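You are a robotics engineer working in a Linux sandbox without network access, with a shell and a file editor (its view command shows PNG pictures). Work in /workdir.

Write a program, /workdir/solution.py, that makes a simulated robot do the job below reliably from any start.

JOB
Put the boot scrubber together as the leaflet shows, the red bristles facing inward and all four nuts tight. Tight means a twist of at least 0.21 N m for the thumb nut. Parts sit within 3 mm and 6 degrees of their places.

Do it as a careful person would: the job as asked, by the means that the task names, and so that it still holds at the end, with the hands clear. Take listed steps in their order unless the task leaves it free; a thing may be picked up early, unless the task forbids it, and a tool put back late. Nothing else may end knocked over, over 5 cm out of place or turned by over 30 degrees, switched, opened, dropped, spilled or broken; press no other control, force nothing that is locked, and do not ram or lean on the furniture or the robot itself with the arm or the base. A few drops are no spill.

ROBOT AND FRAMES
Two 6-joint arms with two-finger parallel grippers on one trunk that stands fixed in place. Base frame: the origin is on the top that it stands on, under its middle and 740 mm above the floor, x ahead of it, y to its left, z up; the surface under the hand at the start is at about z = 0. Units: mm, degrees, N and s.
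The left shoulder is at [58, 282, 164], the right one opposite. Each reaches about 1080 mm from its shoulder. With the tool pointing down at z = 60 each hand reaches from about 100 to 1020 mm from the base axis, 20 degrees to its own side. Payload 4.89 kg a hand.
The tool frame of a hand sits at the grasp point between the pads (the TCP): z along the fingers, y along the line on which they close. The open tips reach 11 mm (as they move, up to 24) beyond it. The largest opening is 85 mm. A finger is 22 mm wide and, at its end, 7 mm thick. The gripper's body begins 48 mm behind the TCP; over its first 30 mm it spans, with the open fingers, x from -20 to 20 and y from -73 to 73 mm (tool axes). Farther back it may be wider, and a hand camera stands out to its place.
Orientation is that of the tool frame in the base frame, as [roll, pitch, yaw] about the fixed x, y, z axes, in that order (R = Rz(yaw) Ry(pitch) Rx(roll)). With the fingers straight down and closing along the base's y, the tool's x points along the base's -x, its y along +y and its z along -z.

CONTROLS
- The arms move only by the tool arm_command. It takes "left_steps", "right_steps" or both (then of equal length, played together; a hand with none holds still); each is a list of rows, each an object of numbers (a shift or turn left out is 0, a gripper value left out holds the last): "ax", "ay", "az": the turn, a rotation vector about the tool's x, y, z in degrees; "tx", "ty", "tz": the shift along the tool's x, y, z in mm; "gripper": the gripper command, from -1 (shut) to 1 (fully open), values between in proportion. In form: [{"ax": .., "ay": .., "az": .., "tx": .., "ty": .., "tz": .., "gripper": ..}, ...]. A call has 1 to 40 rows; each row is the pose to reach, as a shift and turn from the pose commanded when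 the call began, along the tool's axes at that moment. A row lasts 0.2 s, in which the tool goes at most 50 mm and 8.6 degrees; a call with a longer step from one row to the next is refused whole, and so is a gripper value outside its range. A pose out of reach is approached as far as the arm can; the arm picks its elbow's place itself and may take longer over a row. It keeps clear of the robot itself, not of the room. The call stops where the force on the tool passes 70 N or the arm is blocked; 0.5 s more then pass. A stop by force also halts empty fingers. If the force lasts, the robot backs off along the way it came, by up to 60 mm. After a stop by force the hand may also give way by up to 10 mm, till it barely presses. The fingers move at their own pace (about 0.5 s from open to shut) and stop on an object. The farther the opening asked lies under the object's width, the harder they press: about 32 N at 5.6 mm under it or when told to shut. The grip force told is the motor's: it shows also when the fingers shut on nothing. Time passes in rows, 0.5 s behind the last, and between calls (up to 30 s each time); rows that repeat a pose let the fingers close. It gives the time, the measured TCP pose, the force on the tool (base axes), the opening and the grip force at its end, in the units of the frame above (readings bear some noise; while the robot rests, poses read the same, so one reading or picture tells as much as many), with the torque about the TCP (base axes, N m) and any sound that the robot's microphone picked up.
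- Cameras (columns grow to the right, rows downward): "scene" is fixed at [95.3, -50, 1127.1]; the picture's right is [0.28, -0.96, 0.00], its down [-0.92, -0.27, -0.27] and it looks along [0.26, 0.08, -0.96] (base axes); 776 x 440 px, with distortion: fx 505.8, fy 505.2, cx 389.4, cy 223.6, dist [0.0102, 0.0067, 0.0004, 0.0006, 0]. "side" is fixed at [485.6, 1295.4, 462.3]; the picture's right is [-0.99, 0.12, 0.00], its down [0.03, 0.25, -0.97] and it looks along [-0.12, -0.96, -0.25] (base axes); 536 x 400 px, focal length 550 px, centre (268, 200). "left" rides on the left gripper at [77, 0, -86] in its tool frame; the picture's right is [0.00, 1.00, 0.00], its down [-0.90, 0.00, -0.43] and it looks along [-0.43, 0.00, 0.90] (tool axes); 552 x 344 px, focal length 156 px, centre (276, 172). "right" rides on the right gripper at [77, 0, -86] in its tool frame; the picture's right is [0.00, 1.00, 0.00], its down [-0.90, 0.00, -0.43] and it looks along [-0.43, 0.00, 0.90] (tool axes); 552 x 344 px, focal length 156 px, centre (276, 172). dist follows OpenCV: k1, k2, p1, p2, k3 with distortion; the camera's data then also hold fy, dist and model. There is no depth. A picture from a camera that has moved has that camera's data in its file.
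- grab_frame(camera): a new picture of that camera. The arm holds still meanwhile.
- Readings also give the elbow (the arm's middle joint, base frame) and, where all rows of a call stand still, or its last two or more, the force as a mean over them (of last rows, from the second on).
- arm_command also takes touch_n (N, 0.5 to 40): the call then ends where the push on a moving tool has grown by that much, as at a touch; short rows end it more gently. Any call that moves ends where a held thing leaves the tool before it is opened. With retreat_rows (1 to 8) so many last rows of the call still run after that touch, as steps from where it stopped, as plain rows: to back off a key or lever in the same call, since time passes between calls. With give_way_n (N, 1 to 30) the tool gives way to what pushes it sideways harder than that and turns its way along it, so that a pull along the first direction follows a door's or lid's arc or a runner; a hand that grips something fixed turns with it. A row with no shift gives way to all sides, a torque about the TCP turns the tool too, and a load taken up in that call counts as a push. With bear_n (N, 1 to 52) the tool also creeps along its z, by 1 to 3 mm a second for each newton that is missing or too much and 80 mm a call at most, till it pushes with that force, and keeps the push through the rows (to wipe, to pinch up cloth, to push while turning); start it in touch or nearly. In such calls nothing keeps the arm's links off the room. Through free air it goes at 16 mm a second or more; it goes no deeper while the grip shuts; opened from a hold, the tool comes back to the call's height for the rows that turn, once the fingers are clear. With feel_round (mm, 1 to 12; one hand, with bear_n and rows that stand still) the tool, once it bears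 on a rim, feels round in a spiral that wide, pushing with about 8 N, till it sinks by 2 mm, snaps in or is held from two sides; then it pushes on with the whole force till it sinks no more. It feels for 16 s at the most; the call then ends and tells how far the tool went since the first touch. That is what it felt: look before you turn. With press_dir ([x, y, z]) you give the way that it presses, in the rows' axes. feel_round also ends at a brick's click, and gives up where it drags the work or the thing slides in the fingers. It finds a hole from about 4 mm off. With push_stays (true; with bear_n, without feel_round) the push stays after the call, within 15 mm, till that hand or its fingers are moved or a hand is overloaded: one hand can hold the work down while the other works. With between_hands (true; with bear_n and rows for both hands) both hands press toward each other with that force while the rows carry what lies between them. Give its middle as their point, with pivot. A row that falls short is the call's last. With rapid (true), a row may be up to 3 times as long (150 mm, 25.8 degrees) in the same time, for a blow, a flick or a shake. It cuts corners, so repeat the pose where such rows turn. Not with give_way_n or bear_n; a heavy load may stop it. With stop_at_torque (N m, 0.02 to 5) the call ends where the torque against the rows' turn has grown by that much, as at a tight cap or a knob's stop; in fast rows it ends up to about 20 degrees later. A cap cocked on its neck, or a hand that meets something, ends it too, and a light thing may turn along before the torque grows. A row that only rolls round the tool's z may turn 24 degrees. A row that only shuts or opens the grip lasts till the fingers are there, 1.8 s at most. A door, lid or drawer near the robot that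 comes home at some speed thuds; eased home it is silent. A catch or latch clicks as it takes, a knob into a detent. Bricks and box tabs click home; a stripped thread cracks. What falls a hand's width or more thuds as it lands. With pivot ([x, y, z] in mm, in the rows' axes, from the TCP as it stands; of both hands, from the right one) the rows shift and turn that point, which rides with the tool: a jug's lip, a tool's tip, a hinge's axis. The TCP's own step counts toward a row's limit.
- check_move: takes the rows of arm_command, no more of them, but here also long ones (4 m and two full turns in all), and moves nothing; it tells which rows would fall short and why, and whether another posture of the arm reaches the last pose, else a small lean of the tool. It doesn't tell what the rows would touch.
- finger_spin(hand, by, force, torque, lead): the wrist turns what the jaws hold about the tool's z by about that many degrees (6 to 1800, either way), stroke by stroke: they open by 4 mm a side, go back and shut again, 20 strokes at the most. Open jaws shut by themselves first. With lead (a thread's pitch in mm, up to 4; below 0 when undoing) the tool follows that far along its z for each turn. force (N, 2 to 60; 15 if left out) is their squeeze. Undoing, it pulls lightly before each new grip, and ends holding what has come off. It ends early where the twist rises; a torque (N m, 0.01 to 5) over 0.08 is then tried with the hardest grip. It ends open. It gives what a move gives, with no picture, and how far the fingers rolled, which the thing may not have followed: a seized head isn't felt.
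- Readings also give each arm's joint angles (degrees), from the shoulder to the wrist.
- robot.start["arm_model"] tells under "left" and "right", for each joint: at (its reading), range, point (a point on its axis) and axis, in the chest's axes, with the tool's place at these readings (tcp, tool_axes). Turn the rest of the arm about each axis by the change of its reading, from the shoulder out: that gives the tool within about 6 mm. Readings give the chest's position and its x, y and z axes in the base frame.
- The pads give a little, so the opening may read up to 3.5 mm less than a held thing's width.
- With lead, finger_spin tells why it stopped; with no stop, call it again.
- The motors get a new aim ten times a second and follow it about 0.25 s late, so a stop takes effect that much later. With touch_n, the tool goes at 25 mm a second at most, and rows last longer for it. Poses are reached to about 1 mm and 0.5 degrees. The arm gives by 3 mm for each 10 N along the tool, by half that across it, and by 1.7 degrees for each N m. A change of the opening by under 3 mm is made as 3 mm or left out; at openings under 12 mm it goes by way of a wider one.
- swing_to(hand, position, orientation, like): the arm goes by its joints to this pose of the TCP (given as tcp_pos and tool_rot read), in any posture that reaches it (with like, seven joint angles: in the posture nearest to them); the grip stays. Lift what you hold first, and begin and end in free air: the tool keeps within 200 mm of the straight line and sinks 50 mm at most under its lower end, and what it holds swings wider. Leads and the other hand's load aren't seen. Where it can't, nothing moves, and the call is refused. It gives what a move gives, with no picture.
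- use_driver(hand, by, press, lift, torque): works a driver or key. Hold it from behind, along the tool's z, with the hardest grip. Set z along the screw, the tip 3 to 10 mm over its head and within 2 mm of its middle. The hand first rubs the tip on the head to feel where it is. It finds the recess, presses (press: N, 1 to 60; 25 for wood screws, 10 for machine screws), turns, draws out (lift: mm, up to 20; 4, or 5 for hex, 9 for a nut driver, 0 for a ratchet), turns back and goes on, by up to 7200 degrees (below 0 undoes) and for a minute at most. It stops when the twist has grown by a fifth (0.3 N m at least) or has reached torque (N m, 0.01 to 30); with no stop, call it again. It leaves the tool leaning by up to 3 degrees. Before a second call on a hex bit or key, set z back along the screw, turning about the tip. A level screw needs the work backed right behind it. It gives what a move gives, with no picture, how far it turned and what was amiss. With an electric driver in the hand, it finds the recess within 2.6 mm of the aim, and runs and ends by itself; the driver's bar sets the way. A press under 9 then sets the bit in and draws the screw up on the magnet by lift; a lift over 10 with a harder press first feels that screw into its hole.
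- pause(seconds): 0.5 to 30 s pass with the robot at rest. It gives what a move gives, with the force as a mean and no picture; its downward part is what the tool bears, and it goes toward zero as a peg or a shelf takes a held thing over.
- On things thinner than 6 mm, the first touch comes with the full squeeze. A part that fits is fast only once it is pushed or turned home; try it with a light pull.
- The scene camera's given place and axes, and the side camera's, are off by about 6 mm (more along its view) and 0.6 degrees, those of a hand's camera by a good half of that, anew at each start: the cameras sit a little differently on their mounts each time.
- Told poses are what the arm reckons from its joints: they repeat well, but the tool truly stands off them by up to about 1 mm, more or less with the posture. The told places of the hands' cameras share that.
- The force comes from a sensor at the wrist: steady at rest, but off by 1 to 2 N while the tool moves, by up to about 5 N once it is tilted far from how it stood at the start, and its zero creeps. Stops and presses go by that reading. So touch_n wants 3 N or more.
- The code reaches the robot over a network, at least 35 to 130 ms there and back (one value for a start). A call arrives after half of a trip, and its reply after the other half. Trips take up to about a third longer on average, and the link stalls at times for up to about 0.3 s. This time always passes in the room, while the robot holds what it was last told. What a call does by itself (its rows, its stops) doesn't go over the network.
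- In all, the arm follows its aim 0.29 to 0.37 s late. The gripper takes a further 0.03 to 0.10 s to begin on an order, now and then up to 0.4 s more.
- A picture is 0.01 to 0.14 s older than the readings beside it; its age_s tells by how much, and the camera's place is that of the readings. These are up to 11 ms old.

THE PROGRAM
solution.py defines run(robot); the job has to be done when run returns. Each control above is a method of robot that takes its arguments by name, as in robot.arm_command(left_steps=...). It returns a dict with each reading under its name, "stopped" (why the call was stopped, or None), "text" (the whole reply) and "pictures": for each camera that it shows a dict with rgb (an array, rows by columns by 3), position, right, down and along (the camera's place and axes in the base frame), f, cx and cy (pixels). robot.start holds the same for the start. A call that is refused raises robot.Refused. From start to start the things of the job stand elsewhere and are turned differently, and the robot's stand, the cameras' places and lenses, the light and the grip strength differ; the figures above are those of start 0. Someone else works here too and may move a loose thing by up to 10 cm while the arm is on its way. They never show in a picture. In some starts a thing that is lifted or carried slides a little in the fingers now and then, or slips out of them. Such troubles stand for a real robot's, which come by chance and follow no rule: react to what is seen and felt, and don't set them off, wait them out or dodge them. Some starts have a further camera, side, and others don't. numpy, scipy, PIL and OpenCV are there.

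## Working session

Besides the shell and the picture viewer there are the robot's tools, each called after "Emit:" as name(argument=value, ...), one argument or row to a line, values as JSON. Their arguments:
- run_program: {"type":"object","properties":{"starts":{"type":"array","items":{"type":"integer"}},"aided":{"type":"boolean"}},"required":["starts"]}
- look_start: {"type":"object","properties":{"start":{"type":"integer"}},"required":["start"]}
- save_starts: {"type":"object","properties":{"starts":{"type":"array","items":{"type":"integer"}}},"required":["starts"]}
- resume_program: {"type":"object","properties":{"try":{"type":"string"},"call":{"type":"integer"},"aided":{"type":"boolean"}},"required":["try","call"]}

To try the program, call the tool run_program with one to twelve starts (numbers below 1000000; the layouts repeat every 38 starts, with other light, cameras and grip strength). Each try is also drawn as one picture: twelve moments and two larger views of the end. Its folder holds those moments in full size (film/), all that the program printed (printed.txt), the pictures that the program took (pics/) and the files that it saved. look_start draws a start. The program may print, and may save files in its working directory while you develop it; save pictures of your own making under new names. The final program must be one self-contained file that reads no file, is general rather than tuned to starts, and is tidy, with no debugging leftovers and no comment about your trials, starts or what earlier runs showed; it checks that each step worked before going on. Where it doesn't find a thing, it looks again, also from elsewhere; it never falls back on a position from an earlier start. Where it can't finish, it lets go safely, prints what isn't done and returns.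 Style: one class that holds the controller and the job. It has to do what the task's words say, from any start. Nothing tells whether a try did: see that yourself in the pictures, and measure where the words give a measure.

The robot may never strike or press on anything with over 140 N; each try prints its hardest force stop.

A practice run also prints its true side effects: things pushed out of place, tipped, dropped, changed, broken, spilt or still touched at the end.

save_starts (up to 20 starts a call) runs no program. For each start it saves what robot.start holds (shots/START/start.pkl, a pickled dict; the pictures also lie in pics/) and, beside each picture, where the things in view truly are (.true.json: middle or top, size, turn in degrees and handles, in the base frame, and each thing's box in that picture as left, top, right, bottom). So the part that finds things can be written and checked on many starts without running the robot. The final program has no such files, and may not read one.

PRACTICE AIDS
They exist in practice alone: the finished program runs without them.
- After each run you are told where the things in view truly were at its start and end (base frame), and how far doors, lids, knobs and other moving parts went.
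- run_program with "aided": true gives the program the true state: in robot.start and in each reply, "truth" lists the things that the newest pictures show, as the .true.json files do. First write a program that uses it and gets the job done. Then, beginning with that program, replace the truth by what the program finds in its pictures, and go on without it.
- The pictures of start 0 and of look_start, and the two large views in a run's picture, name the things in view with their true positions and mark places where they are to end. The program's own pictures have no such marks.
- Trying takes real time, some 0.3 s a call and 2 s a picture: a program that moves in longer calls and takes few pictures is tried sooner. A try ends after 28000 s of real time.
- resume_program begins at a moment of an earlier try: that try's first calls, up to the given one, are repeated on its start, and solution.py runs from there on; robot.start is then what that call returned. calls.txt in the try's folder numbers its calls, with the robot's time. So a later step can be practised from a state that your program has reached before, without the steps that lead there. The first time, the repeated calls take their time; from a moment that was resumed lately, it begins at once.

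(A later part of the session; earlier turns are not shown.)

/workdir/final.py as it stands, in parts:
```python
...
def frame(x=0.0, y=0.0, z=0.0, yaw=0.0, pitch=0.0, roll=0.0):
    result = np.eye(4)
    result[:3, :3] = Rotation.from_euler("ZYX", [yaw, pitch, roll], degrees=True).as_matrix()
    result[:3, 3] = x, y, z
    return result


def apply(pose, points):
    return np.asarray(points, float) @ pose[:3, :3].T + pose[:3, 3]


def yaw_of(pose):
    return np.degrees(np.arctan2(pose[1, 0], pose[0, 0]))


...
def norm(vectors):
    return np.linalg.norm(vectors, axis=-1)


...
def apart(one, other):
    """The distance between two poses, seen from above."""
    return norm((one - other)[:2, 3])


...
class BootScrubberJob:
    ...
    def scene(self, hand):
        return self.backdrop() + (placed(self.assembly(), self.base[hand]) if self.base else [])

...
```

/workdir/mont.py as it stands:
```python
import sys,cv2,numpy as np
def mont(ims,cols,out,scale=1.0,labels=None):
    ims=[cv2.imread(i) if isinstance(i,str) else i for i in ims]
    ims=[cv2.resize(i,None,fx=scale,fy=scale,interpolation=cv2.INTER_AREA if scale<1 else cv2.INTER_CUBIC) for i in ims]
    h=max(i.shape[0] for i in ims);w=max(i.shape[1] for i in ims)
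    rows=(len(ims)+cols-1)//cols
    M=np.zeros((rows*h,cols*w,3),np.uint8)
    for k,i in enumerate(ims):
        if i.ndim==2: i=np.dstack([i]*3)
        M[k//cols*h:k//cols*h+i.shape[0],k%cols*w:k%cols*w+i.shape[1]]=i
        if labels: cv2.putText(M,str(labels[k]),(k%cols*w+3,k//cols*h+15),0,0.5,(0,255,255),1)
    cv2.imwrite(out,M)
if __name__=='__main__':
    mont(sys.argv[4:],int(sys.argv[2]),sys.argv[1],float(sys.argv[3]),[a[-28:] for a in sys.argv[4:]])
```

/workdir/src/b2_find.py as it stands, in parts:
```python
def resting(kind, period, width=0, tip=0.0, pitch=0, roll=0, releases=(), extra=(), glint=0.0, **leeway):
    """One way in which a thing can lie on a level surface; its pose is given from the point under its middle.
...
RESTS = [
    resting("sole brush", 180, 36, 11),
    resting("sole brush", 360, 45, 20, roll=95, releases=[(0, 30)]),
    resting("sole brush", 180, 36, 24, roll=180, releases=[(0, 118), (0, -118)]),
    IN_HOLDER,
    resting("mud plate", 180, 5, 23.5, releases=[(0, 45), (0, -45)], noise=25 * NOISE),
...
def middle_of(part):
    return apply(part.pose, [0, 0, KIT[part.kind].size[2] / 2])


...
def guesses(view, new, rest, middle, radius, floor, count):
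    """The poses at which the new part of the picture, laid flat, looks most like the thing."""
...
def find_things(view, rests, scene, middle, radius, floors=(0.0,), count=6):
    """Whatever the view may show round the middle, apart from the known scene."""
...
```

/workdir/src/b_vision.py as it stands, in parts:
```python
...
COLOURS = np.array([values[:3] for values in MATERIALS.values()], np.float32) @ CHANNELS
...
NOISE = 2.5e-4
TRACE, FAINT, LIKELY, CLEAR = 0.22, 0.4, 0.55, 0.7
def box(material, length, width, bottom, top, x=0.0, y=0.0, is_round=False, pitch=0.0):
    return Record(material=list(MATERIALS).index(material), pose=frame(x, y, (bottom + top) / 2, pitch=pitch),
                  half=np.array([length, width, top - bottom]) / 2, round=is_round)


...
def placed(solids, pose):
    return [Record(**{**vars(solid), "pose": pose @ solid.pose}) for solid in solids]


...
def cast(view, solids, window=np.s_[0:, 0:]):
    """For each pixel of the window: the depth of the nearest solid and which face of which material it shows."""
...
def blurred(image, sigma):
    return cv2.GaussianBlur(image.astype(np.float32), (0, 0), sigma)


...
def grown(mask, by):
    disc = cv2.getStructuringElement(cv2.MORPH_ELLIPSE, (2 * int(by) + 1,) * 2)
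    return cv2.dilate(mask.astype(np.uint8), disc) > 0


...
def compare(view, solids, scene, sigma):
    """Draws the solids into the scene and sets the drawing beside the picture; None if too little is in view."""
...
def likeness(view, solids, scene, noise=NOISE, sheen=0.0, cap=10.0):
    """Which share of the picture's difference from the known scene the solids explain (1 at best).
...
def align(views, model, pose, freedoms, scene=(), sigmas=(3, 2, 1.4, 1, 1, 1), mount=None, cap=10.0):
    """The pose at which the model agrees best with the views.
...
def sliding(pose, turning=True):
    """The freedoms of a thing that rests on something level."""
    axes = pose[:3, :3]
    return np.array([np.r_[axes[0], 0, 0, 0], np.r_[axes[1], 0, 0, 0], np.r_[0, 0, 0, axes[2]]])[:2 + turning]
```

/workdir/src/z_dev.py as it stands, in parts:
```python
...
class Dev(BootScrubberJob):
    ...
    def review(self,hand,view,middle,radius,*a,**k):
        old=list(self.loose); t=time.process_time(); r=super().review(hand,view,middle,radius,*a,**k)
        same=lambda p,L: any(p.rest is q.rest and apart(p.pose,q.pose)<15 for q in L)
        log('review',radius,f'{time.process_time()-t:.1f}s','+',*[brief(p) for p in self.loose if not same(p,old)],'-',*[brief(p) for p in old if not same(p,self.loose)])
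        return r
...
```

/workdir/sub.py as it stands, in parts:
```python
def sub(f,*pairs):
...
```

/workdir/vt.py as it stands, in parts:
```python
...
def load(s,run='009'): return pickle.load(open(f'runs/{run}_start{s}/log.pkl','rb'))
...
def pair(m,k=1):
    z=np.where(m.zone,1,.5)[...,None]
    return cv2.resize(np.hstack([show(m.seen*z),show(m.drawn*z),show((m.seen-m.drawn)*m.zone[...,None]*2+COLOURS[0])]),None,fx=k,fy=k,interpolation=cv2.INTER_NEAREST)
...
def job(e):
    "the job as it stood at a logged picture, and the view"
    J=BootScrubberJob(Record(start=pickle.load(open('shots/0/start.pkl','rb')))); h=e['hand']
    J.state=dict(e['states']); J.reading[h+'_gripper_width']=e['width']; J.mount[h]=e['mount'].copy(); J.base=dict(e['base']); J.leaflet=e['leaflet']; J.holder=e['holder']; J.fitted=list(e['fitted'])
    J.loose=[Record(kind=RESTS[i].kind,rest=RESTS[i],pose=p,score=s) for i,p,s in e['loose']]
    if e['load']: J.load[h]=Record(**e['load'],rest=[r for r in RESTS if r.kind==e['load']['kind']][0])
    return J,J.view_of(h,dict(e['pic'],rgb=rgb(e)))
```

```bash
cd /workdir && cat src/f_job.py src/z_dev.py src/x_drop.py; cat t18.py t22.py
```

```text
    # ---------------------------------------------------------------- handling the parts

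    def choose(self, kind, seat, failures):
        """The hand and part that promise most, and the heading to come with; what has fallen goes first."""
        options = []
        for part, hand in itertools.product(self.loose, SIDE):
            across = part.pose[1, 3] * SIDE[hand]
            if part.kind == kind and across > -260:
                grasp = next(self.grasps(hand, part, seat), Record(merit=-30, state=np.zeros(6)))
                worth = (grasp.merit + 400 * min(part.score, CLEAR) + 200 * part.stray + min(across, 0) / 4
                         - abs(self.state[hand][1]) / 25
                         - 70 * sum(hand == side and apart(part.pose, pose) < 20 for side, pose in failures))
                options.append((worth, hand, part, grasp.state[3]))
        if not options:
            raise RuntimeError(f"a {kind} was not found")
        return max(options, key=lambda option: option[0])[1:]

    def drag(self, hand, point, shift, press, part=None):
        """Feels for a thing at the point with shut fingers, goes so much deeper and slides it along by the shift."""
        states = backed([[*point, heading, lean, 0] for heading in range(-180, 181, 20) for lean in (0, -25, 25)], tip_reach(0))
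        shift = np.r_[shift, 0, 0, 0]
        passed = [raised(states, 70)] + [raised(states + share * shift, 12) for share in (0, 0.5, 1)[:3 if part else 1]]
        room = np.min([np.minimum(self.arm_room(hand, s, 0), self.hand_room(hand, s, 0, skip=part)) for s in passed], axis=0)
        merit = np.minimum(room, 15) - np.abs(states[:, 4]) / 3 - np.abs(states[:, 3] - self.state[hand][3]) / 100
        for i in np.argsort(-merit)[:6]:
            if room[i] > 0 and self.travel(hand, raised(states[i], 70), 0.0, [states[i], states[i] + shift]):
                if not self.feel_toward(hand, raised(states[i], -15), 4.0):
                    self.move(hand, raised(self.state[hand], -press))
                    self.move(hand, self.state[hand] + shift, step=1.3, touch_n=40)
                    self.settle(hand)
                self.move(hand, raised(self.state[hand], 70), step=10.0)
                return

    def make_room(self, hand):
        """Slides the base, by the corner of a pocket, away from a shoulder that would strike a stud as it turns."""
        start = self.base[hand]
        for _ in range(3):
            base = self.base[hand]
            away = min(apply(base, [(x, y, 0) for x, y in STUDS]) - SHOULDER * [1, SIDE[hand], 0], key=norm)
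            by = min(SHOULDER_SWEEP + 9 - norm(away), 40 - apart(base, start))
            if by < 7:
                return
            corner = np.sign(away @ base[:3, :3]) * [50, 4, 0] + BASE_TOP * UP
            self.drag(hand, apply(base, corner), unit(away) * (by + 12), -3)
            self.spot_base(hand)
            self.base = dict.fromkeys(SIDE, self.base[hand])

    def pick(self, hand, part, seat, doubt):
        """Takes the part and lifts it. With doubt, a last look makes sure that it still lies there."""
        grasp = next((grasp for grasp in self.grasps(hand, part, seat)
                      if self.travel(hand, backed(grasp.state, 75), grasp.opening, [grasp.state])), None)
        if grasp is None:
            return False
        view = self.look(hand)
        if doubt and part.rest.upright and not self.shows(hand, view, part.rest.model, part.pose, 3.5, part.rest.period > 1):
            self.hunt.vacant.append(part)
            return False
        if not (self.move(hand, backed(grasp.state, 45)) and self.feel_toward(hand, grasp.state, 8.0)):
            self.move(hand, backed(grasp.state, 75))
            return False
        miss = np.linalg.inv(tool_frame(self.measured_state(hand))) @ tool_frame(grasp.state)
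        held = frame(miss[0, 3], 0, miss[2, 3], pitch=np.degrees(miss[0, 2])) @ grasp.held
        self.grip(hand, 0)
        load = self.load[hand] = Record(kind=part.kind, rest=part.rest, gripped=held, held=held, direct=grasp.direct)
        if not self.holds(hand):
            self.hunt.vacant.append(part)
            self.let_go(hand)
            return False
        view = self.look(hand)
        load.imprint = imprint(view, placed(MODELS[part.kind], view.tool @ held))
        self.forget(part)
        if part.rest is IN_HOLDER:
            self.holder = part.pose @ frame(z=-HOLDER_FLOOR)
        if self.move(hand, raised(self.state[hand], 20), step=15.0):
            self.move(hand, backed(self.state[hand], 50))
        return True

    def follow_load(self, hand):
        """Looks how far the load has slid in the fingers; the plate, seen edge on, doesn't show it."""
        load, view = self.load[hand], self.look(hand)
        if self.holds(hand) and load.kind != "mud plate":
            load.held = slip(view, load.imprint, KIT[load.kind].round) @ load.gripped
        return view

    def set_aside(self, hand):
        """Sets the load down: on a free part of the bench and the right way up, as far as the grasp allows."""
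        load = self.load[hand]
        places = (self.aside_states(hand, *release) for release in load.rest.releases)
        state = next((state for states in places for state in states[:3] + states[3:40:7] if self.holds(hand)
                      and self.travel(hand, raised(state, 70), onward=[state, backed(state, 75)])), None)
        if state is None:
            state = raised(self.state[hand], -lowest(self.state[hand][None], load_balls(load))[0])
        else:
            self.settle(hand)
            self.move(hand, raised(state, HOVER))
        if self.holds(hand):
            self.feel_toward(hand, raised(state, -4), 5.0)
        if not self.holds(hand):
            return False
        self.move(hand, raised(self.state[hand], 1.5))
        pose = tool_frame(self.state[hand]) @ load.held
        self.let_go(hand)
        self.loose.append(Record(kind=load.kind, rest=load.rest, pose=pose, score=0.0, stray=load.kind == "mud plate"))
        return self.inspect(hand, self.loose[-1], self.state[hand][3]) is not None

    def hand_over(self, giver):
        """Passes the plate, which the giver holds by its edges, to the other hand; tells which hand has it then."""
        load, taker = self.load[giver], other_hand(giver)
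        slide = np.linalg.inv(load.held)[0, 3]
        options = []
        for x, roll in itertools.product((330, 270), (45, -45)):
            for offer in holding_states(frame(x, 0, 170, roll=roll), load.held, 15):
                plate = upright(load.kind, tool_frame(offer) @ load.held)
                inward, down = -tool_axes(offer)[1:, 2] * [SIDE[giver], 1]
                for take in grasp_states(plate, slides=[slide - np.copysign(55, slide)]) if min(inward, down) > 0.5 else []:
                    room = min(check(hand, state[None], 52)[0] for check in (self.arm_room, self.hand_room)
                               for hand, state in ((giver, offer), (taker, take)))
                    options.append((min(room, 40) + 20 * inward, room, offer, take, plate))
        for _, room, offer, take, plate in sorted(options, key=lambda option: -option[0])[:6]:
            if not (room > 10 and self.holds(giver) and self.travel(giver, offer)
                    and self.travel(taker, backed(take, 75), 25.0, [take])):
                continue
            self.settle(taker)
            held = np.linalg.inv(tool_frame(take)) @ plate.pose
            take[:3] += (self.measured_state(giver) - offer)[:3]
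            if self.feel_toward(taker, take, 4.0):
                self.grip(taker, 0)
                self.load[taker] = Record(kind=load.kind, rest=plate.rest, held=held, direct=True)
                if self.holds(taker):
                    self.let_go(giver)
                    return taker
                self.let_go(taker)
            self.move(taker, backed(take, 75))
            self.park(taker)
        return giver

    def proudness(self, hand, seat):
        """How far the load is above the seat."""
        return (tool_frame(self.measured_state(hand)) @ self.load[hand].held)[2, 3] - seat[2]

    def gauge(self, hand, seat):
        """Touches the load down on the rim of the seat below, to feel how far it has slid out of the fingers."""
        load, above = self.load[hand], self.state[hand]
        beside = above + np.r_[9 * tool_axes(above)[:, 0], 0, 0, 0]
        if self.move(hand, beside) and not self.feel_toward(hand, raised(beside, -HOVER - 4), 4.0):
            self.settle(hand)
            load.held = frame(z=self.proudness(hand, seat) + seat[2] - KIT[load.kind].entry) @ load.held
        self.move(hand, beside, step=10.0)
        self.move(hand, above)

    def lower_in(self, hand, seat, reach):
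        """Lowers the load into the seat below, feeling round so far if it catches; tells whether it went home."""
        load, spec = self.load[hand], KIT[self.load[hand].kind]
        if load.kind == "mud plate":
            self.gauge(hand, seat)
        states = holding_states(self.base[hand] @ frame(*seat), load.held, spec.period)
        home = states[np.abs(states[:, 3] - self.state[hand][3]).argmin()]
        self.move(hand, raised(home, spec.entry + SAG - seat[2]), step=10.0)
        self.feel_toward(hand, raised(home, -8))
        if self.holds(hand) and self.proudness(hand, seat) > 2.5:
            self.call("arm_command", **{hand + "_steps": [{}] * 3}, bear_n=10, feel_round=reach)
            self.state[hand] = self.measured_state(hand)
            if self.proudness(hand, seat) > 2.5:
                self.feel_toward(hand, raised(self.state[hand], home[2] - 8 - self.state[hand][2]))
                self.follow_load(hand)
        if self.holds(hand) and -6 < self.proudness(hand, seat) < spec.proud:
            return True
        self.move(hand, raised(self.state[hand], spec.entry + HOVER - seat[2] - self.proudness(hand, seat)), step=10.0)
        return False

    def insert(self, hand, seat):
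        """Carries the load to the seat, puts it in and lets go; tells whether it is seen to sit there."""
        load, spec = self.load[hand], KIT[self.load[hand].kind]
        for reach in (4, 6, 9):
            if not any(self.holds(hand) and self.travel(hand, raised(state, spec.entry + HOVER - seat[2]), onward=[state])
                       for state in self.seat_states(hand, load.kind, seat, load.held)[:8]):
                return False
            if not self.base_stayed(hand, self.follow_load(hand)):
                before = self.base[hand]
                self.locate_base(hand)
                self.base[other_hand(hand)] = self.base[hand] @ np.linalg.inv(before) @ self.base[other_hand(hand)]
            elif self.holds(hand) and self.lower_in(hand, seat, reach):
                self.let_go(hand, back=45.0)
                return self.sits(hand, load.kind, seat)
        return False

    def sits(self, hand, kind, seat):
        return self.shows(hand, self.look(hand), MODELS[kind], self.base[hand] @ frame(*seat), 6.0, not KIT[kind].round)

    def spin(self, hand, by):
        """Turns the nut between the fingers; tells how far, and whether it then withstood the full twist."""
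        reply = self.call("finger_spin", hand=hand, by=by, force=15, torque=NUT_TORQUE, lead=float(np.copysign(NUT_PITCH, by)))
        self.state[hand] = self.measured_state(hand)
        return abs(reply["fingers rolled"]), "rose to the torque" in str(reply["stopped"])

    def tighten(self, hand, seat):
        """Spins the nut that rests on the stud all the way down until it is tight; False if it isn't on the stud."""
        held = np.linalg.inv(tool_frame(grasp_states(upright("thumb nut", frame()))[0]))
        run_down = 0.0
        for state in self.seat_states(hand, "thumb nut", seat, held)[:12:2]:
            if not self.travel(hand, raised(state, 40), 49.0, [state]):
                continue
            self.settle(hand)
            self.move(hand, raised(state, 20))
            tight = False
            for _ in range(5):
                if not tight and self.move(hand, raised(state, -min(run_down, NUT_RUN)), step=8.0):
                    turned, tight = self.spin(hand, 1800)
                    run_down += turned / 360 * NUT_PITCH
            if tight and run_down < 0.7 * NUT_RUN:
                run_down, tight = max(run_down - self.spin(hand, -120)[0] / 360 * NUT_PITCH, 0), False
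                self.grip(hand, 49.0)
            self.move(hand, raised(self.state[hand], 45), step=15.0)
            if tight or not self.sits(hand, "thumb nut", seat):
                return tight
        raise RuntimeError("a thumb nut would not go tight")

    def fit(self, kind, seat):
        """Fills the seat with a part of the kind, whatever slips or is moved on the way."""
        failures = []
        for _ in range(40):
            self.search(kind)
            hand, part, heading = self.choose(kind, seat, failures)
            seen = self.inspect(hand, part, heading)
            tried = seen and any(apart(seen.pose, pose) < 3 for _, pose in failures)
            if not (seen and self.pick(hand, seen, seat, doubt=not tried)):
                failures.append((hand, (seen or part).pose))
                if tried:
                    shift = self.free_direction(hand, seen)
                    self.drag(hand, middle_of(seen) + UP * seen.rest.size[2] / 2, shift, 2, seen)
                    seen.pose = frame(*shift) @ seen.pose
                continue
            if kind == "mud plate" and not seen.rest.upright:
                hand = self.hand_over(hand)
            if self.load[hand].direct and self.insert(hand, seat) and (kind != "thumb nut" or self.tighten(hand, seat)):
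                self.fitted.append((kind, seat if kind != "thumb nut" else np.subtract(seat, [0, 0, NUT_RUN, 0])))
                return
            if not (self.holds(hand) and self.set_aside(hand)):
                self.load[hand] = None
                self.begin_search(self.state[hand][:3])
                self.search(kind, views=1)
        raise RuntimeError(f"a {kind} would not go into its place")

    # ---------------------------------------------------------------- the job

    def run(self):
        try:
            self.get_bearings()
            for hand in SIDE:
                self.make_room(hand)
            for hand in ("right", "left"):
                self.survey(hand)
            for kind, spec in KIT.items():
                self.begin_search(np.mean([part.pose[:3, 3] for part in self.loose if part.kind == kind] or [UP], axis=0))
                for seat in spec.seats:
                    self.fit(kind, seat)
                self.loose = [part for part in self.loose if part.kind != kind]
        except (RuntimeError, self.robot.Refused) as trouble:
            missing = ", ".join(f"{self.needed(kind)} x {kind}" for kind in KIT if self.needed(kind))
            print(f"Stopped: {trouble}. Not fitted: {missing}.")
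        for hand in sorted(SIDE, key=lambda side: self.load[side] is None):
            if self.holds(hand):
                self.set_aside(hand)
            self.park(hand)


def run(robot):
    BootScrubberJob(robot).run()


import pickle,traceback,time,sys
LOG=[]
np.set_printoptions(suppress=True,linewidth=200,precision=1)
def log(*a):
    with open('dev.txt','a') as f: print(len(LOG),int(J.reading['time']),*a,file=f)
def true_pose(t):
    k=t['name']; c=t['centre']
    if 'base' in k: return frame(c[0],c[1],0,t['yaw'])@frame(y=20.5)
    if k=='leaflet': return frame(c[0],c[1],0,t['yaw']+90)@frame(x=-96)
    return frame(c[0],c[1],t['foot_top_z'][0],t['yaw']-90*(k=='side brush'))
def brief(x):
    if isinstance(x,Record):
        if hasattr(x,'rest') and hasattr(x,'pose'): return f"<{x.kind[:3]}{[i for i,r in enumerate(RESTS+[BASE]) if r is x.rest][0]} {middle_of(x).round().astype(int)} {yaw_of(x.pose):.0f} {x.score:.2f}>"
        if hasattr(x,'state'): return f"<g {x.state.round()} {x.opening} {x.direct}>"
        return '<>'
    if isinstance(x,(list,tuple)): return '('+' '.join(brief(y) for y in x[:5])+')'
    if isinstance(x,np.ndarray): return str((np.r_[x[:3,3],yaw_of(x)] if x.ndim==2 else x).round(1))
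    if isinstance(x,float): return f'{x:.2f}'
    return str(x)
LAST={}
_align,_likeness,_slip=align,likeness,slip
def align(views,model,pose,*a,**k):
    r=_align(views,model,pose,*a,**k); LAST['d']=apart(r,pose); return r
def likeness(*a,**k):
    r=LAST['l']=_likeness(*a,**k); return r
if NOSPIN: NUT_RUN=0
class Dev(BootScrubberJob):
    def call(self,control,**k):
        r=super().call(control,**k)
        if control=='grab_frame':
            h=k['camera']; LOG.append(dict(tag=[f.name for f in traceback.extract_stack() if f.name not in('w','call','look','look_from')][-1],hand=h,pic={a:b for a,b in r['pictures'][h].items() if a!='rgb'},truth=r.get('truth'),state=self.state[h].copy(),states=dict(self.state),width=self.width(h),load=self.load[h] and dict(kind=self.load[h].kind,held=self.load[h].held),fitted=list(self.fitted),base=dict(self.base),mount=self.mount[h].copy(),leaflet=self.leaflet,holder=self.holder,png=cv2.imencode('.png',r['pictures'][h]['rgb'])[1],loose=[([i for i,q in enumerate(RESTS) if q is p.rest][0],p.pose,p.score) for p in self.loose]))
            return r
        x=[l for l in r['text'].split('\n') if l and 'joints allow' not in l and not l.startswith(('left_','right_','chest','time','stops so far'))]
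        if x and not ('touch_n' in k and "row's line" in str(r['stopped']) and len(x)<3): log('TEXT',control,' | '.join(x)[:400])
        return r
    def move(self,hand,goal,**k):
        ok=super().move(hand,goal,**k)
        if not ok and 'touch_n' not in k: log('SHORT',(self.measured_state(hand)-goal).round(1),goal.round())
        return ok
    def way_to(self,hand,goal,*a):
        r=super().way_to(hand,goal,*a)
        if r is None: log('NOWAY',hand,self.state[hand].round(),goal.round(),len(list(itertools.islice(self.routes(hand,self.state[hand],goal,self.width(hand)),2))))
        return r
    def near_truth(self,kind,p):
        c=[t for t in self.reading.get('truth') or [] if t['name']==kind]
        if not c: return ''
        t=min(c,key=lambda t:norm(t['centre']-p)); return f"true {(t['centre']-p).round(1)} tilt {t['tilt']} yaw {t['yaw']}"
    def extra(self,name,a,r):
        if name=='measure_tilt': return f'tilt {tilt_of(a[1].pose):.0f}'
        if name=='inspect' and r: return self.near_truth(r.kind,middle_of(r))
        if name in('shows','base_stayed'): return f"d {LAST['d']:.1f} like {LAST['l']:.2f}"
        if name=='follow_load':
            L=self.load[a[0]]; m=L.held@np.linalg.inv(getattr(L,"gripped",L.held))
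            return f"slid {m[:3,3].round(1)} {tilt_of(m):.1f} w {self.width(a[0])} "+self.near_truth(L.kind,apply(r.tool@L.held,[0,0,KIT[L.kind].size[2]/2]))
        if name=='locate_base': return f"{brief(self.base[a[0]])} mount {self.mount[a[0]].round(2)} like {LAST['l']:.2f}"
        if name=='get_bearings': return brief(self.base['left'])+brief(self.leaflet)
        if name=='survey': return ' '.join(map(brief,self.loose))
        if name=='pick': return f"{self.state[a[0]].round()} w {self.width(a[0])} direct {self.load[a[0]] and self.load[a[0]].direct}"
        if name=='lower_in': return f"proud {self.proudness(a[0],a[1]):.1f} force {self.reading[a[0]+'_force']}"
        return ''
    def review(self,hand,view,middle,radius,*a,**k):
        old=list(self.loose); t=time.process_time(); r=super().review(hand,view,middle,radius,*a,**k)
        same=lambda p,L: any(p.rest is q.rest and apart(p.pose,q.pose)<15 for q in L)
        log('review',radius,f'{time.process_time()-t:.1f}s','+',*[brief(p) for p in self.loose if not same(p,old)],'-',*[brief(p) for p in old if not same(p,self.loose)])
        return r
    if NOSPIN:
        def tighten(self,hand,seat): return True
def wrapm(name):
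    f=getattr(Dev,name)
    def w(self,*a,**k):
        r=f(self,*a,**k); log(name.upper() if r is not None and r is not True and not r or (name=='inspect' and r is None) else name,*[brief(x) for x in a if not isinstance(x,list)],'->',brief(r),self.extra(name,a,r)); return r
    setattr(Dev,name,w)
for n in 'get_bearings locate_base survey inspect shows base_stayed pick follow_load set_aside lower_in insert tighten fit drag hand_over measure_tilt'.split():
    if hasattr(Dev,n): wrapm(n)
def run(robot):
    global J
    J=Dev(robot)
    try: J.run()
    except Exception: log('CRASH',traceback.format_exc())
    log('END',len(J.fitted),'cpu',int(time.process_time()))
    pickle.dump(LOG,open('log.pkl','wb'))

# deliberate drops, to practise the recovery. PLAN: start's left hand x -> list of (index of the part, where)
_insert=Dev.insert
def insert(self,hand,seat):
    key=int(round(self.robot.start['left_tcp_pos'][0])); plan=PLAN.get(key,[]); rng=np.random.default_rng(key+len(self.fitted))
    if plan and plan[0][0]==len(self.fitted):
        where=plan.pop(0)[1]; L=self.load[hand]; s=self.state[hand].copy()
        if where=='base':
            s[:2]=apply(self.base[hand],[rng.uniform(-125,125),rng.uniform(-125,90),0])[:2]; s[2]+=65; s[3]=rng.uniform(-90,90); self.travel(hand,s)
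        elif where=='free':
            s[:2]=self.aside_states(hand,0,0)[0][:2]; s[2]+=40; s[5]=8; self.travel(hand,s)
        else:
            s[2]-=15; s[5]=where; self.move(hand,s)
        self.grip(hand,L.rest.width+12); self.call('pause',seconds=1); log('DROPPED',L.kind,where,self.state[hand].round()); return False
    return _insert(self,hand,seat)
Dev.insert=insert
from vt import *
ims=[];lab=[]
for s,I,c,yaw in ((39,(61,62,63,65),(536,227,6),-89),(44,(38,39,44,45),(393,275,3),82)):
    L=load(s,'018')
    for i in I:
        e=L[i]; J,v=job(e); r=RESTS[5]; sc=J.scene(e['hand']); o=[]
        for fl in (0,8,21):
            p0=frame(*c[:2],fl,yaw)@r.pose; p=align([v],r.model,p0,sliding(p0),sc,(4,3,3,2,1.4,1,1),cap=.08); o+=[likeness(v,placed(r.model,p),sc),likeness(v,placed(r.model,p),sc,**r.leeway)]
        f=sorted(find_things(v,[r],sc,np.array(c,float),170,(0,8,21),count=3),key=lambda x:-x.score)
        print(s,i,e['tag'][:4],np.array(o),[(middle_of(x).round(),round(float(x.score),2)) for x in f[:1]])
        w=window_of(v,placed(r.model,p0),14); im=rgb(e)[w][...,::-1]; k=min(140/im.shape[1],170/im.shape[0]); ims.append(cv2.resize(im,None,fx=k,fy=k)); lab.append(i)
mont(ims,8,'v/a.png',1.0,lab)
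from vt import *
for s,I,c in ((39,(42,43,44,45),(494,238,32)),(44,(39,40,41),(384,81,61)),(51,(42,43,45,92),(294,247,3))):
  L=load(s,'016')
  for i in I:
    e=L[i]; e['loose']=[]; J,v=job(e); t=time.time(); J.review(e['hand'],v,np.array(c,float),170,'mud plate'); print(s,i,round(time.time()-t),[(x.rest.upright,middle_of(x).round(),round(float(x.score),2)) for x in J.loose if 'mud' in x.kind])
```

```bash
cd /workdir && cat vt.py sub.py && cat > t23.py <<'E'
from vt import *
for s,I,c,yaw in ((39,(61,62,63,65),(536,227,6),-89),(44,(38,39,44,45),(393,275,3),82)):
    L=load(s,'018')
    for i in I:
        e=L[i]; J,v=job(e); r=RESTS[5]; sc=J.scene(e['hand'])
        tr=[t for t in e['truth'] or [] if 'mud' in t['name'] or 'hold' in t['name'] or 'rack' in t['name']]
        print(s,i,[(t['name'],np.round(t['centre']),t['yaw'],t['tilt']) for t in tr], J.holder[:3,3].round(), yaw_of(J.holder))
        for cap in (10,.08):
            o=[]
            for fl in (0,8,21):
                p0=frame(*c[:2],fl,yaw)@r.pose; p=align([v],r.model,p0,sliding(p0),sc,(4,3,3,2,1.4,1,1),cap=cap); o+=[apart(p,p0),likeness(v,placed(r.model,p),sc),likeness(v,placed(r.model,p),sc,noise=NOISE/8,sheen=.85)]
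            print('   ',cap,np.array(o).round(2))
E
python t23.py
```

```text
import os
os.environ['OPENBLAS_NUM_THREADS']='1'
exec(open('src/a_head.py').read()+open('src/b_vision.py').read()+open('src/b2_find.py').read())
import pickle,time,sys
from mont import mont
cv2.setNumThreads(1)
np.set_printoptions(suppress=True,linewidth=200,precision=2)
def true_pose(t):
    k=t['name']; c=t['centre']
    if 'base' in k: return frame(c[0],c[1],0,t['yaw'])@frame(y=20.5)
    if k=='leaflet': return frame(c[0],c[1],0,t['yaw']+90)@frame(x=-96)
    return frame(c[0],c[1],t['foot_top_z'][0],t['yaw']-90*(k=='side brush'))
def load(s,run='009'): return pickle.load(open(f'runs/{run}_start{s}/log.pkl','rb'))
def first(L,name):
    return next((true_pose(t) for e in L for t in e['truth'] if name in t['name']),None)
def mk(e,mount,scene=(),body=[]): return make_view(e['pic'],mount,tool_frame(e['state']),e['width'],arm_solids(e['hand'],e['state'])+arm_solids(*[(h,mirrored(PARK,h)) for h in SIDE if h!=e['hand']][0]),scene)
INV=np.linalg.inv(CHANNELS)
def show(im): return np.clip(im@INV*120,0,255).astype(np.uint8)[...,::-1].copy()
def pair(m,k=1):
    z=np.where(m.zone,1,.5)[...,None]
    return cv2.resize(np.hstack([show(m.seen*z),show(m.drawn*z),show((m.seen-m.drawn)*m.zone[...,None]*2+COLOURS[0])]),None,fx=k,fy=k,interpolation=cv2.INTER_NEAREST)
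def startviews(s):
    st=pickle.load(open(f'shots/{s}/start.pkl','rb'))
    S={h:np.r_[st[h+'_tcp_pos'],0,0,0] for h in SIDE}; body=sum([arm_solids(h,S[h]) for h in SIDE],[])
    return [make_view(st['pictures'][c],np.zeros(6),tool_frame(S[h]),85,body,[]) for c,h in (('left','left'),('right','right'),('scene','left'))]
exec(''.join(open(f'src/{f}.py').read() for f in('c_class','d_plan','e_look','f_job')))
def rgb(e): return cv2.imdecode(e['png'],1)
def job(e):
    "the job as it stood at a logged picture, and the view"
    J=BootScrubberJob(Record(start=pickle.load(open('shots/0/start.pkl','rb')))); h=e['hand']
    J.state=dict(e['states']); J.reading[h+'_gripper_width']=e['width']; J.mount[h]=e['mount'].copy(); J.base=dict(e['base']); J.leaflet=e['leaflet']; J.holder=e['holder']; J.fitted=list(e['fitted'])
    J.loose=[Record(kind=RESTS[i].kind,rest=RESTS[i],pose=p,score=s) for i,p,s in e['loose']]
    if e['load']: J.load[h]=Record(**e['load'],rest=[r for r in RESTS if r.kind==e['load']['kind']][0])
    return J,J.view_of(h,dict(e['pic'],rgb=rgb(e)))
def sub(f,*pairs):
    f=f'/workdir/src/{f}.py'; s=open(f).read()
    for a,b in zip(pairs[::2],pairs[1::2]):
        if isinstance(a,tuple):
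            i=s.index(a[0]); j=s.index(a[1],i) if a[1] else len(s); s=s[:i]+b+s[j:]
        else:
            assert s.count(a)==1,(s.count(a),a); s=s.replace(a,b)
    open(f,'w').write(s)
39 61 [('mud plate', array([536., 227.,   6.]), -89.0, 84), ('slotted holder', array([489., 236.,  12.]), -95.0, 0)] [507. 238.   0.] 90.34101310195682
    10 [36.39 -0.   -0.06 21.66  0.23  0.02  1.55  0.92  0.76]
    0.08 [1.75 0.11 0.11 0.58 0.75 0.39 3.03 0.89 0.64]
39 62 [('mud plate', array([536., 227.,   6.]), -89.0, 84), ('slotted holder', array([489., 236.,  12.]), -95.0, 0)] [507. 238.   0.] 90.34101310195682
    10 [26.7   0.1  -0.12 13.74  0.65 -0.11  4.22  0.88  0.64]
    0.08 [3.37 0.2  0.13 3.37 0.8  0.34 3.98 0.87 0.55]
39 63 [('mud plate', array([536., 227.,   6.]), -89.0, 84), ('slotted holder', array([489., 236.,  12.]), -95.0, 0)] [507. 238.   0.] 90.34101310195682
    10 [33.92  0.01 -0.02 17.97  0.42  0.13  1.52  0.9   0.69]
    0.08 [3.71 0.1  0.08 0.81 0.8  0.48 3.13 0.87 0.51]
39 65 [('mud plate', array([536., 227.,   6.]), -89.0, 84), ('slotted holder', array([489., 236.,  12.]), -95.0, 0)] [507. 238.   0.] 90.34101310195682
    10 [25.04  0.16 -0.06 17.94  0.57  0.17  4.29  0.88  0.58]
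    0.08 [1.49 0.29 0.21 1.04 0.82 0.43 2.97 0.85 0.41]
44 38 [('mud plate', array([393., 275.,   3.]), 82.0, 90), ('slotted holder', array([466., 250.,  12.]), -118.0, 0)] [426. 235.   0.] 73.6433595082339
    10 [42.69  0.03 -0.09 36.9   0.53 -0.08 28.9   0.68  0.  ]
    0.08 [4.23 0.11 0.09 8.5  0.64 0.29 4.09 0.64 0.26]
44 39 [('mud plate', array([393., 275.,   3.]), 82.0, 90), ('slotted holder', array([466., 250.,  12.]), -118.0, 0)] [426. 235.   0.] 73.6433595082339
    10 [35.2   0.03 -0.03 25.13  0.64  0.06 19.93  0.69  0.09]
    0.08 [ 3.    0.12  0.09 12.27  0.64  0.29  1.44  0.69  0.21]
44 44 [('mud plate', array([393., 275.,   3.]), 82.0, 90), ('slotted holder', array([466., 250.,  12.]), -118.0, 0)] [426. 235.   0.] 73.6433595082339
    10 [26.49  0.02 -0.01 21.11  0.69  0.05 15.66  0.7   0.06]
    0.08 [2.91 0.1  0.08 7.22 0.73 0.32 7.98 0.72 0.04]
44 45 [('mud plate', array([393., 275.,   3.]), 82.0, 90), ('slotted holder', array([466., 250.,  12.]), -118.0, 0)] [426. 235.   0.] 73.6433595082339
    10 [27.8   0.05 -0.05 20.76  0.65  0.05 17.75  0.71  0.13]
    0.08 [6.13 0.15 0.14 7.65 0.75 0.44 3.65 0.75 0.31]
```

```bash
cd /workdir && python t18.py >/dev/null 2>&1; ls -la v/a.png
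```

```text
-rw-r--r-- 1 agent agent 223984 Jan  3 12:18 v/a.png
```

View /workdir/v/a.png

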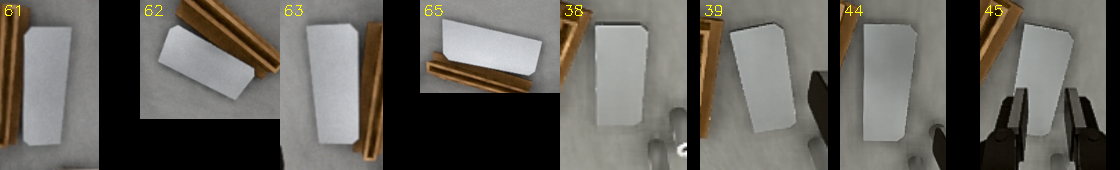

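```bash
cd /workdir && python - <<'E'
from sub import sub
sub('b_vision',
 ('def capped(','def grown('),'',
 'noise=NOISE, sheen=0.0, cap=10.0):','noise=NOISE, sheen=0.0):',
 '''sheen: the share of smooth differences that is overlooked;
    cap: the most that one pixel counts.''','sheen: the share of smooth differences that is overlooked.',
 'capped(match.seen - drawing, cap) *','(match.seen - drawing) *',
 'mount=None, cap=10.0):','mount=None):',
 '''            trust = 1 / np.hypot(1, norm(error) / min(cap, 2.5 * np.sqrt((error ** 2).sum(1).mean())))
            trust /= 1 + (np.hypot(norm(down), norm(right)) * sigma / cap) ** 4 * 100
''','''            trust = 1 / np.hypot(1, norm(error) / (2.5 * np.sqrt((error ** 2).sum(1).mean())))
''')
sub('b2_find',
 ', sheen=0.85, cap=0.08,',', sheen=0.85,',
 'capped(view.image - ground * COLOURS[0], rest.leeway.get("cap", 10.0) / ground ** 2) *','(view.image - ground * COLOURS[0]) *',
 ', cap=rest.leeway.get("cap", 10.0))',')',
 'BASE = resting("base", 360)\n','BASE, HOLDER = resting("base", 360), resting("holder", 180)\n')
sub('e_look',
 '''        scene, place = self.scene(hand)''','''        if fallen and self.holder is not None:
            self.spot_holder(view)
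        scene, place = self.scene(hand)''',
 '''    def locate_base(''','''    def spot_holder(self, view):
        """Notes where the empty holder is, if the view shows that clearly."""
        found = [thing for thing in find_things(view, [HOLDER], [], self.holder[:3, 3], 110, count=2) if thing.score > CLEAR]
        if found:
            self.holder = min(found, key=lambda thing: apart(thing.pose, self.holder) - 300 * thing.score).pose

    def locate_base(''',
 '(self.holder, np.array([160, 40]), {8, 21})','(self.holder, HOLDER.size, {8, 21})')
E
cat > t24.py <<'E'
from vt import *
for run,s,I,c in (('018',39,(61,62,63,65),(536,227,6)),('018',44,(38,39,44,45),(393,275,3)),('016',39,(42,43,44,45),(494,238,32)),('016',44,(39,40,41),(384,81,61)),('016',51,(42,43,45,92),(294,247,3))):
  L=load(s,run)
  for i in I:
    e=L[i]; e['loose']=[]; J,v=job(e); h0=J.holder.copy(); f=find_things(v,[HOLDER],[],h0[:3,3],110,count=2); t=time.time(); J.review(e['hand'],v,np.array(c,float),170,'mud plate')
    tr=[np.round(t['centre']) for t in e['truth'] or [] if 'hold' in t['name']]
    print(s,i,round(time.time()-t),'H',h0[:2,3].round(),J.holder[:2,3].round(),tr,[round(float(x.score),2) for x in f],c,[(x.rest.upright,middle_of(x).round(),round(float(x.score),2)) for x in J.loose if 'mud' in x.kind])
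E
python t24.py
```

```text
39 61 23 H [507. 238.] [489. 236.] [array([489., 236.,  12.])] [0.8] (536, 227, 6) []
39 62 29 H [507. 238.] [489. 236.] [array([489., 236.,  12.])] [0.78] (536, 227, 6) []
39 63 30 H [507. 238.] [489. 236.] [array([489., 236.,  12.])] [0.78] (536, 227, 6) []
39 65 35 H [507. 238.] [488. 236.] [array([489., 236.,  12.])] [0.72] (536, 227, 6) [(False, array([538., 226.,  11.]), 0.7)]
44 38 10 H [426. 235.] [466. 252.] [array([466., 250.,  12.])] [0.93] (393, 275, 3) [(False, array([393., 276.,  11.]), 0.7)]
44 39 12 H [426. 235.] [466. 251.] [array([466., 250.,  12.])] [0.91] (393, 275, 3) [(False, array([393., 276.,  11.]), 0.7)]
44 44 14 H [426. 235.] [466. 250.] [array([466., 250.,  12.])] [0.92] (393, 275, 3) [(False, array([393., 277.,   3.]), 0.72)]
44 45 12 H [426. 235.] [466. 250.] [array([466., 250.,  12.])] [0.93] (393, 275, 3) [(False, array([393., 279.,   3.]), 0.72)]
39 42 24 H [506. 237.] [514. 237.] [array([506., 237.,  12.])] [0.71] (494, 238, 32) [(False, array([464., 222.,  11.]), 0.7)]
39 43 28 H [506. 237.] [506. 237.] [array([506., 237.,  12.])] [] (494, 238, 32) [(True, array([495., 239.,  34.]), 0.86)]
39 44 27 H [506. 237.] [506. 237.] [array([506., 237.,  12.])] [0.67] (494, 238, 32) [(True, array([493., 234.,  34.]), 0.87), (False, array([420., 190.,  24.]), 0.61)]
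39 45 24 H [506. 237.] [506. 237.] [array([506., 237.,  12.])] [0.63] (494, 238, 32) [(True, array([494., 236.,  34.]), 0.89)]
44 39 24 H [426. 235.] [426. 237.] [array([427., 236.,  12.])] [0.91] (384, 81, 61) [(True, array([384.,  81.,  36.]), 0.62)]
44 40 26 H [426. 235.] [426. 235.] [array([427., 236.,  12.])] [0.58] (384, 81, 61) [(True, array([373.,  35.,  26.]), 0.78)]
44 41 26 H [426. 235.] [426. 235.] [array([427., 236.,  12.])] [] (384, 81, 61) [(True, array([393., 100.,  26.]), 0.56)]
51 42 18 H [504. 245.] [506. 245.] [array([503., 245.,  12.])] [0.93] (294, 247, 3) [(False, array([294., 247.,   3.]), 0.7)]
51 43 23 H [504. 245.] [507. 245.] [array([503., 245.,  12.])] [0.93] (294, 247, 3) [(False, array([295., 247.,   3.]), 0.7)]
51 45 28 H [504. 245.] [504. 245.] [array([503., 245.,  12.])] [0.44] (294, 247, 3) [(True, array([380.,  44.,  87.]), 0.65)]
51 92 33 H [504. 245.] [504. 245.] [array([503., 245.,  12.])] [] (294, 247, 3) [(False, array([294., 247.,   3.]), 0.7)]
```

```bash
cd /workdir && ps aux --sort=-%cpu | head -5 | cut -c1-150; cat > t25.py <<'E'
from vt import *
r=RESTS[5]
for run,s,I,c in (('018',39,(61,62,63),(536,227,6)),('016',51,(45,),(294,247,3))):
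  L=load(s,run)
  for i in I:
    e=L[i]; e['loose']=[]; J,v=job(e); J.spot_holder(v); sc=J.scene(e['hand'])
    depth, faces = cast(v, sc); new = np.isinf(depth) | (norm(blurred(v.image - COLOURS[faces // 3], 1.5)) > 0.3)
    for rr in (r, resting("mud plate", 360, 52, 0.3, roll=90, noise=8*NOISE, extra=[box("steel", 126, 0.2, 2, 50, y=2.5)])):
      for nw in (new, ~grown(np.isfinite(depth),2)):
        g=[p for p in guesses(v,nw,rr,np.array(c,float),170,0,3)][::2]
        print(s,i,[apply(p,[0,0,26]).round()[:2] for p in g],end=' ')
      print([(middle_of(x).round(),round(float(x.score),2)) for x in find_things(v,[rr],sc,np.array(c,float),170,(0,8),count=3)][::2])
E
python t25.py
```

```text
USER       PID %CPU %MEM    VSZ   RSS TTY      STAT START   TIME COMMAND
root      1570  0.9  0.0      0     0 ?        I    06:10   3:27 [kdamond.0]
root         1  0.7  0.3  65736 13720 ?        S<Ll 05:47   2:56 /process_api --firecracker-init --addr 0.0.0.0:2024 --max-ws-buffer-size 32768 --bloc
root        43  0.0  0.0      0     0 ?        SN   05:47   0:06 [khugepaged]
39 61 [array([540., 227.]), array([540., 169.]), array([580., 263.])] 39 61 [array([536., 227.]), array([540., 169.]), array([583., 183.])] []
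39 61 [array([545., 218.]), array([542., 181.]), array([588., 168.])] 39 61 [array([535., 218.]), array([575., 178.])] []
39 62 [array([536., 230.]), array([540., 169.]), array([576., 266.])] 39 62 [array([533., 227.]), array([540., 169.]), array([580., 183.])] [(array([541., 224.,  11.]), 0.49)]
39 62 [] 39 62 [array([532., 221.])] []
39 63 [array([536., 230.]), array([544.,  93.]), array([540., 172.])] 39 63 [array([536., 227.]), array([544.,  93.]), array([540., 172.])] [(array([540., 226.,  11.]), 0.4)]
39 63 [array([542., 225.])] 39 63 [array([532., 225.])] [(array([537., 226.,  11.]), 0.46)]
51 45 [] 51 45 [] []
51 45 [] 51 45 [] []
```

```bash
cd /workdir && cat > t25.py <<'E'
from vt import *
r=RESTS[5]; ims=[]
for run,s,I,c in (('018',39,(61,62,63),(536,227,6)),):
  L=load(s,run)
  for i in I:
    e=L[i]; e['loose']=[]; J,v=job(e); J.spot_holder(v); sc=J.scene(e['hand'])
    for fl in (3,8):
      for yaw in (-89,91):
        p0=frame(*c[:2],fl,yaw)@r.pose; p=align([v],r.model,p0,sliding(p0),sc,(4,3,3,2,1.4,1,1)); print(i,fl,yaw,np.round([apart(p,p0),likeness(v,placed(r.model,p),sc),likeness(v,placed(r.model,p),sc,**r.leeway)],2))
    ims.append(cv2.resize(pair(compare(v,placed(r.model,p),sc,1)),(500,230)))
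mont(ims,3,'v/a.png',1.0,[1,2,3])
E
python t25.py
```

```text
61 3 -89 [1.73 0.58 0.64]
61 3 91 [3.13 0.51 0.48]
61 8 -89 [2.59 0.45 0.41]
61 8 91 [2.91 0.42 0.35]
62 3 -89 [1.08 0.56 0.6 ]
62 3 91 [2.   0.55 0.5 ]
62 8 -89 [3.14 0.5  0.49]
62 8 91 [3.67 0.48 0.38]
63 3 -89 [0.73 0.59 0.64]
63 3 91 [1.91 0.56 0.55]
63 8 -89 [2.46 0.54 0.56]
63 8 91 [2.86 0.51 0.45]
```

View /workdir/v/a.png

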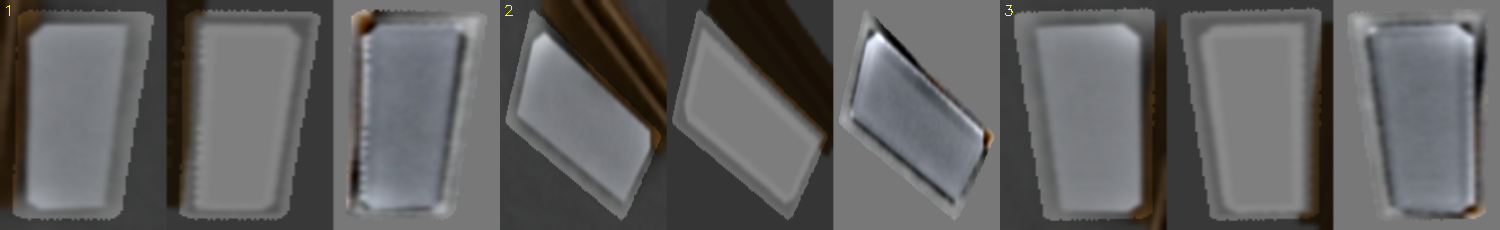

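```bash
cd /workdir && python - <<'E'
from sub import sub
sub('b_vision','"shade": (0.9, 0.9, 0.9, 0.6, 1.1),\n','"shade": (0.9, 0.9, 0.9, 0.6, 1.1),\n    "sheet": (1, 1, 1.03, 0.7, 1.7),\n')
sub('b2_find','box("bench", 126','box("sheet", 126')
sub('e_look','{8, 21}','{3, 21}')
E
python t24.py | cut -d' ' -f1-3,12- | sed 's/array//g'
```

```text
39 61 23 12.])] [0.8] (536, 227, 6) []
39 62 29 12.])] [0.78] (536, 227, 6) [(False, ([539., 227.,   6.]), 0.55)]
39 63 29 12.])] [0.78] (536, 227, 6) [(False, ([538., 227.,   6.]), 0.59)]
39 65 37 12.])] [0.72] (536, 227, 6) [(False, ([536., 227.,   6.]), 0.71)]
44 38 10 12.])] [0.93] (393, 275, 3) [(False, ([393., 268.,  24.]), 0.7)]
44 39 12 12.])] [0.91] (393, 275, 3) [(False, ([394., 278.,   6.]), 0.7)]
44 44 14 12.])] [0.92] (393, 275, 3) [(False, ([393., 277.,   3.]), 0.72)]
44 45 11 12.])] [0.93] (393, 275, 3) [(False, ([393., 279.,   3.]), 0.73)]
39 42 25 12.])] [0.71] (494, 238, 32) []
39 43 29 12.])] [] (494, 238, 32) [(True, ([496., 230.,  26.]), 0.85)]
39 44 25 12.])] [0.67] (494, 238, 32) [(True, ([493., 227.,  26.]), 0.87)]
39 45 21 12.])] [0.63] (494, 238, 32) [(True, ([494., 237.,  29.]), 0.89)]
44 39 22 12.])] [0.91] (384, 81, 61) [(True, ([384.,  81.,  36.]), 0.62)]
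44 40 21 12.])] [0.58] (384, 81, 61) [(True, ([373.,  35.,  26.]), 0.78)]
44 41 23 12.])] [] (384, 81, 61) [(True, ([393., 100.,  26.]), 0.56)]
51 42 20 12.])] [0.93] (294, 247, 3) [(False, ([294., 247.,   3.]), 0.7)]
51 43 25 12.])] [0.93] (294, 247, 3) [(False, ([295., 247.,   3.]), 0.7)]
51 45 29 12.])] [0.44] (294, 247, 3) [(True, ([380.,  44.,  87.]), 0.65), (False, ([412., 253.,   3.]), 0.49)]
51 92 34 12.])] [] (294, 247, 3) [(False, ([294., 247.,   3.]), 0.7)]
```

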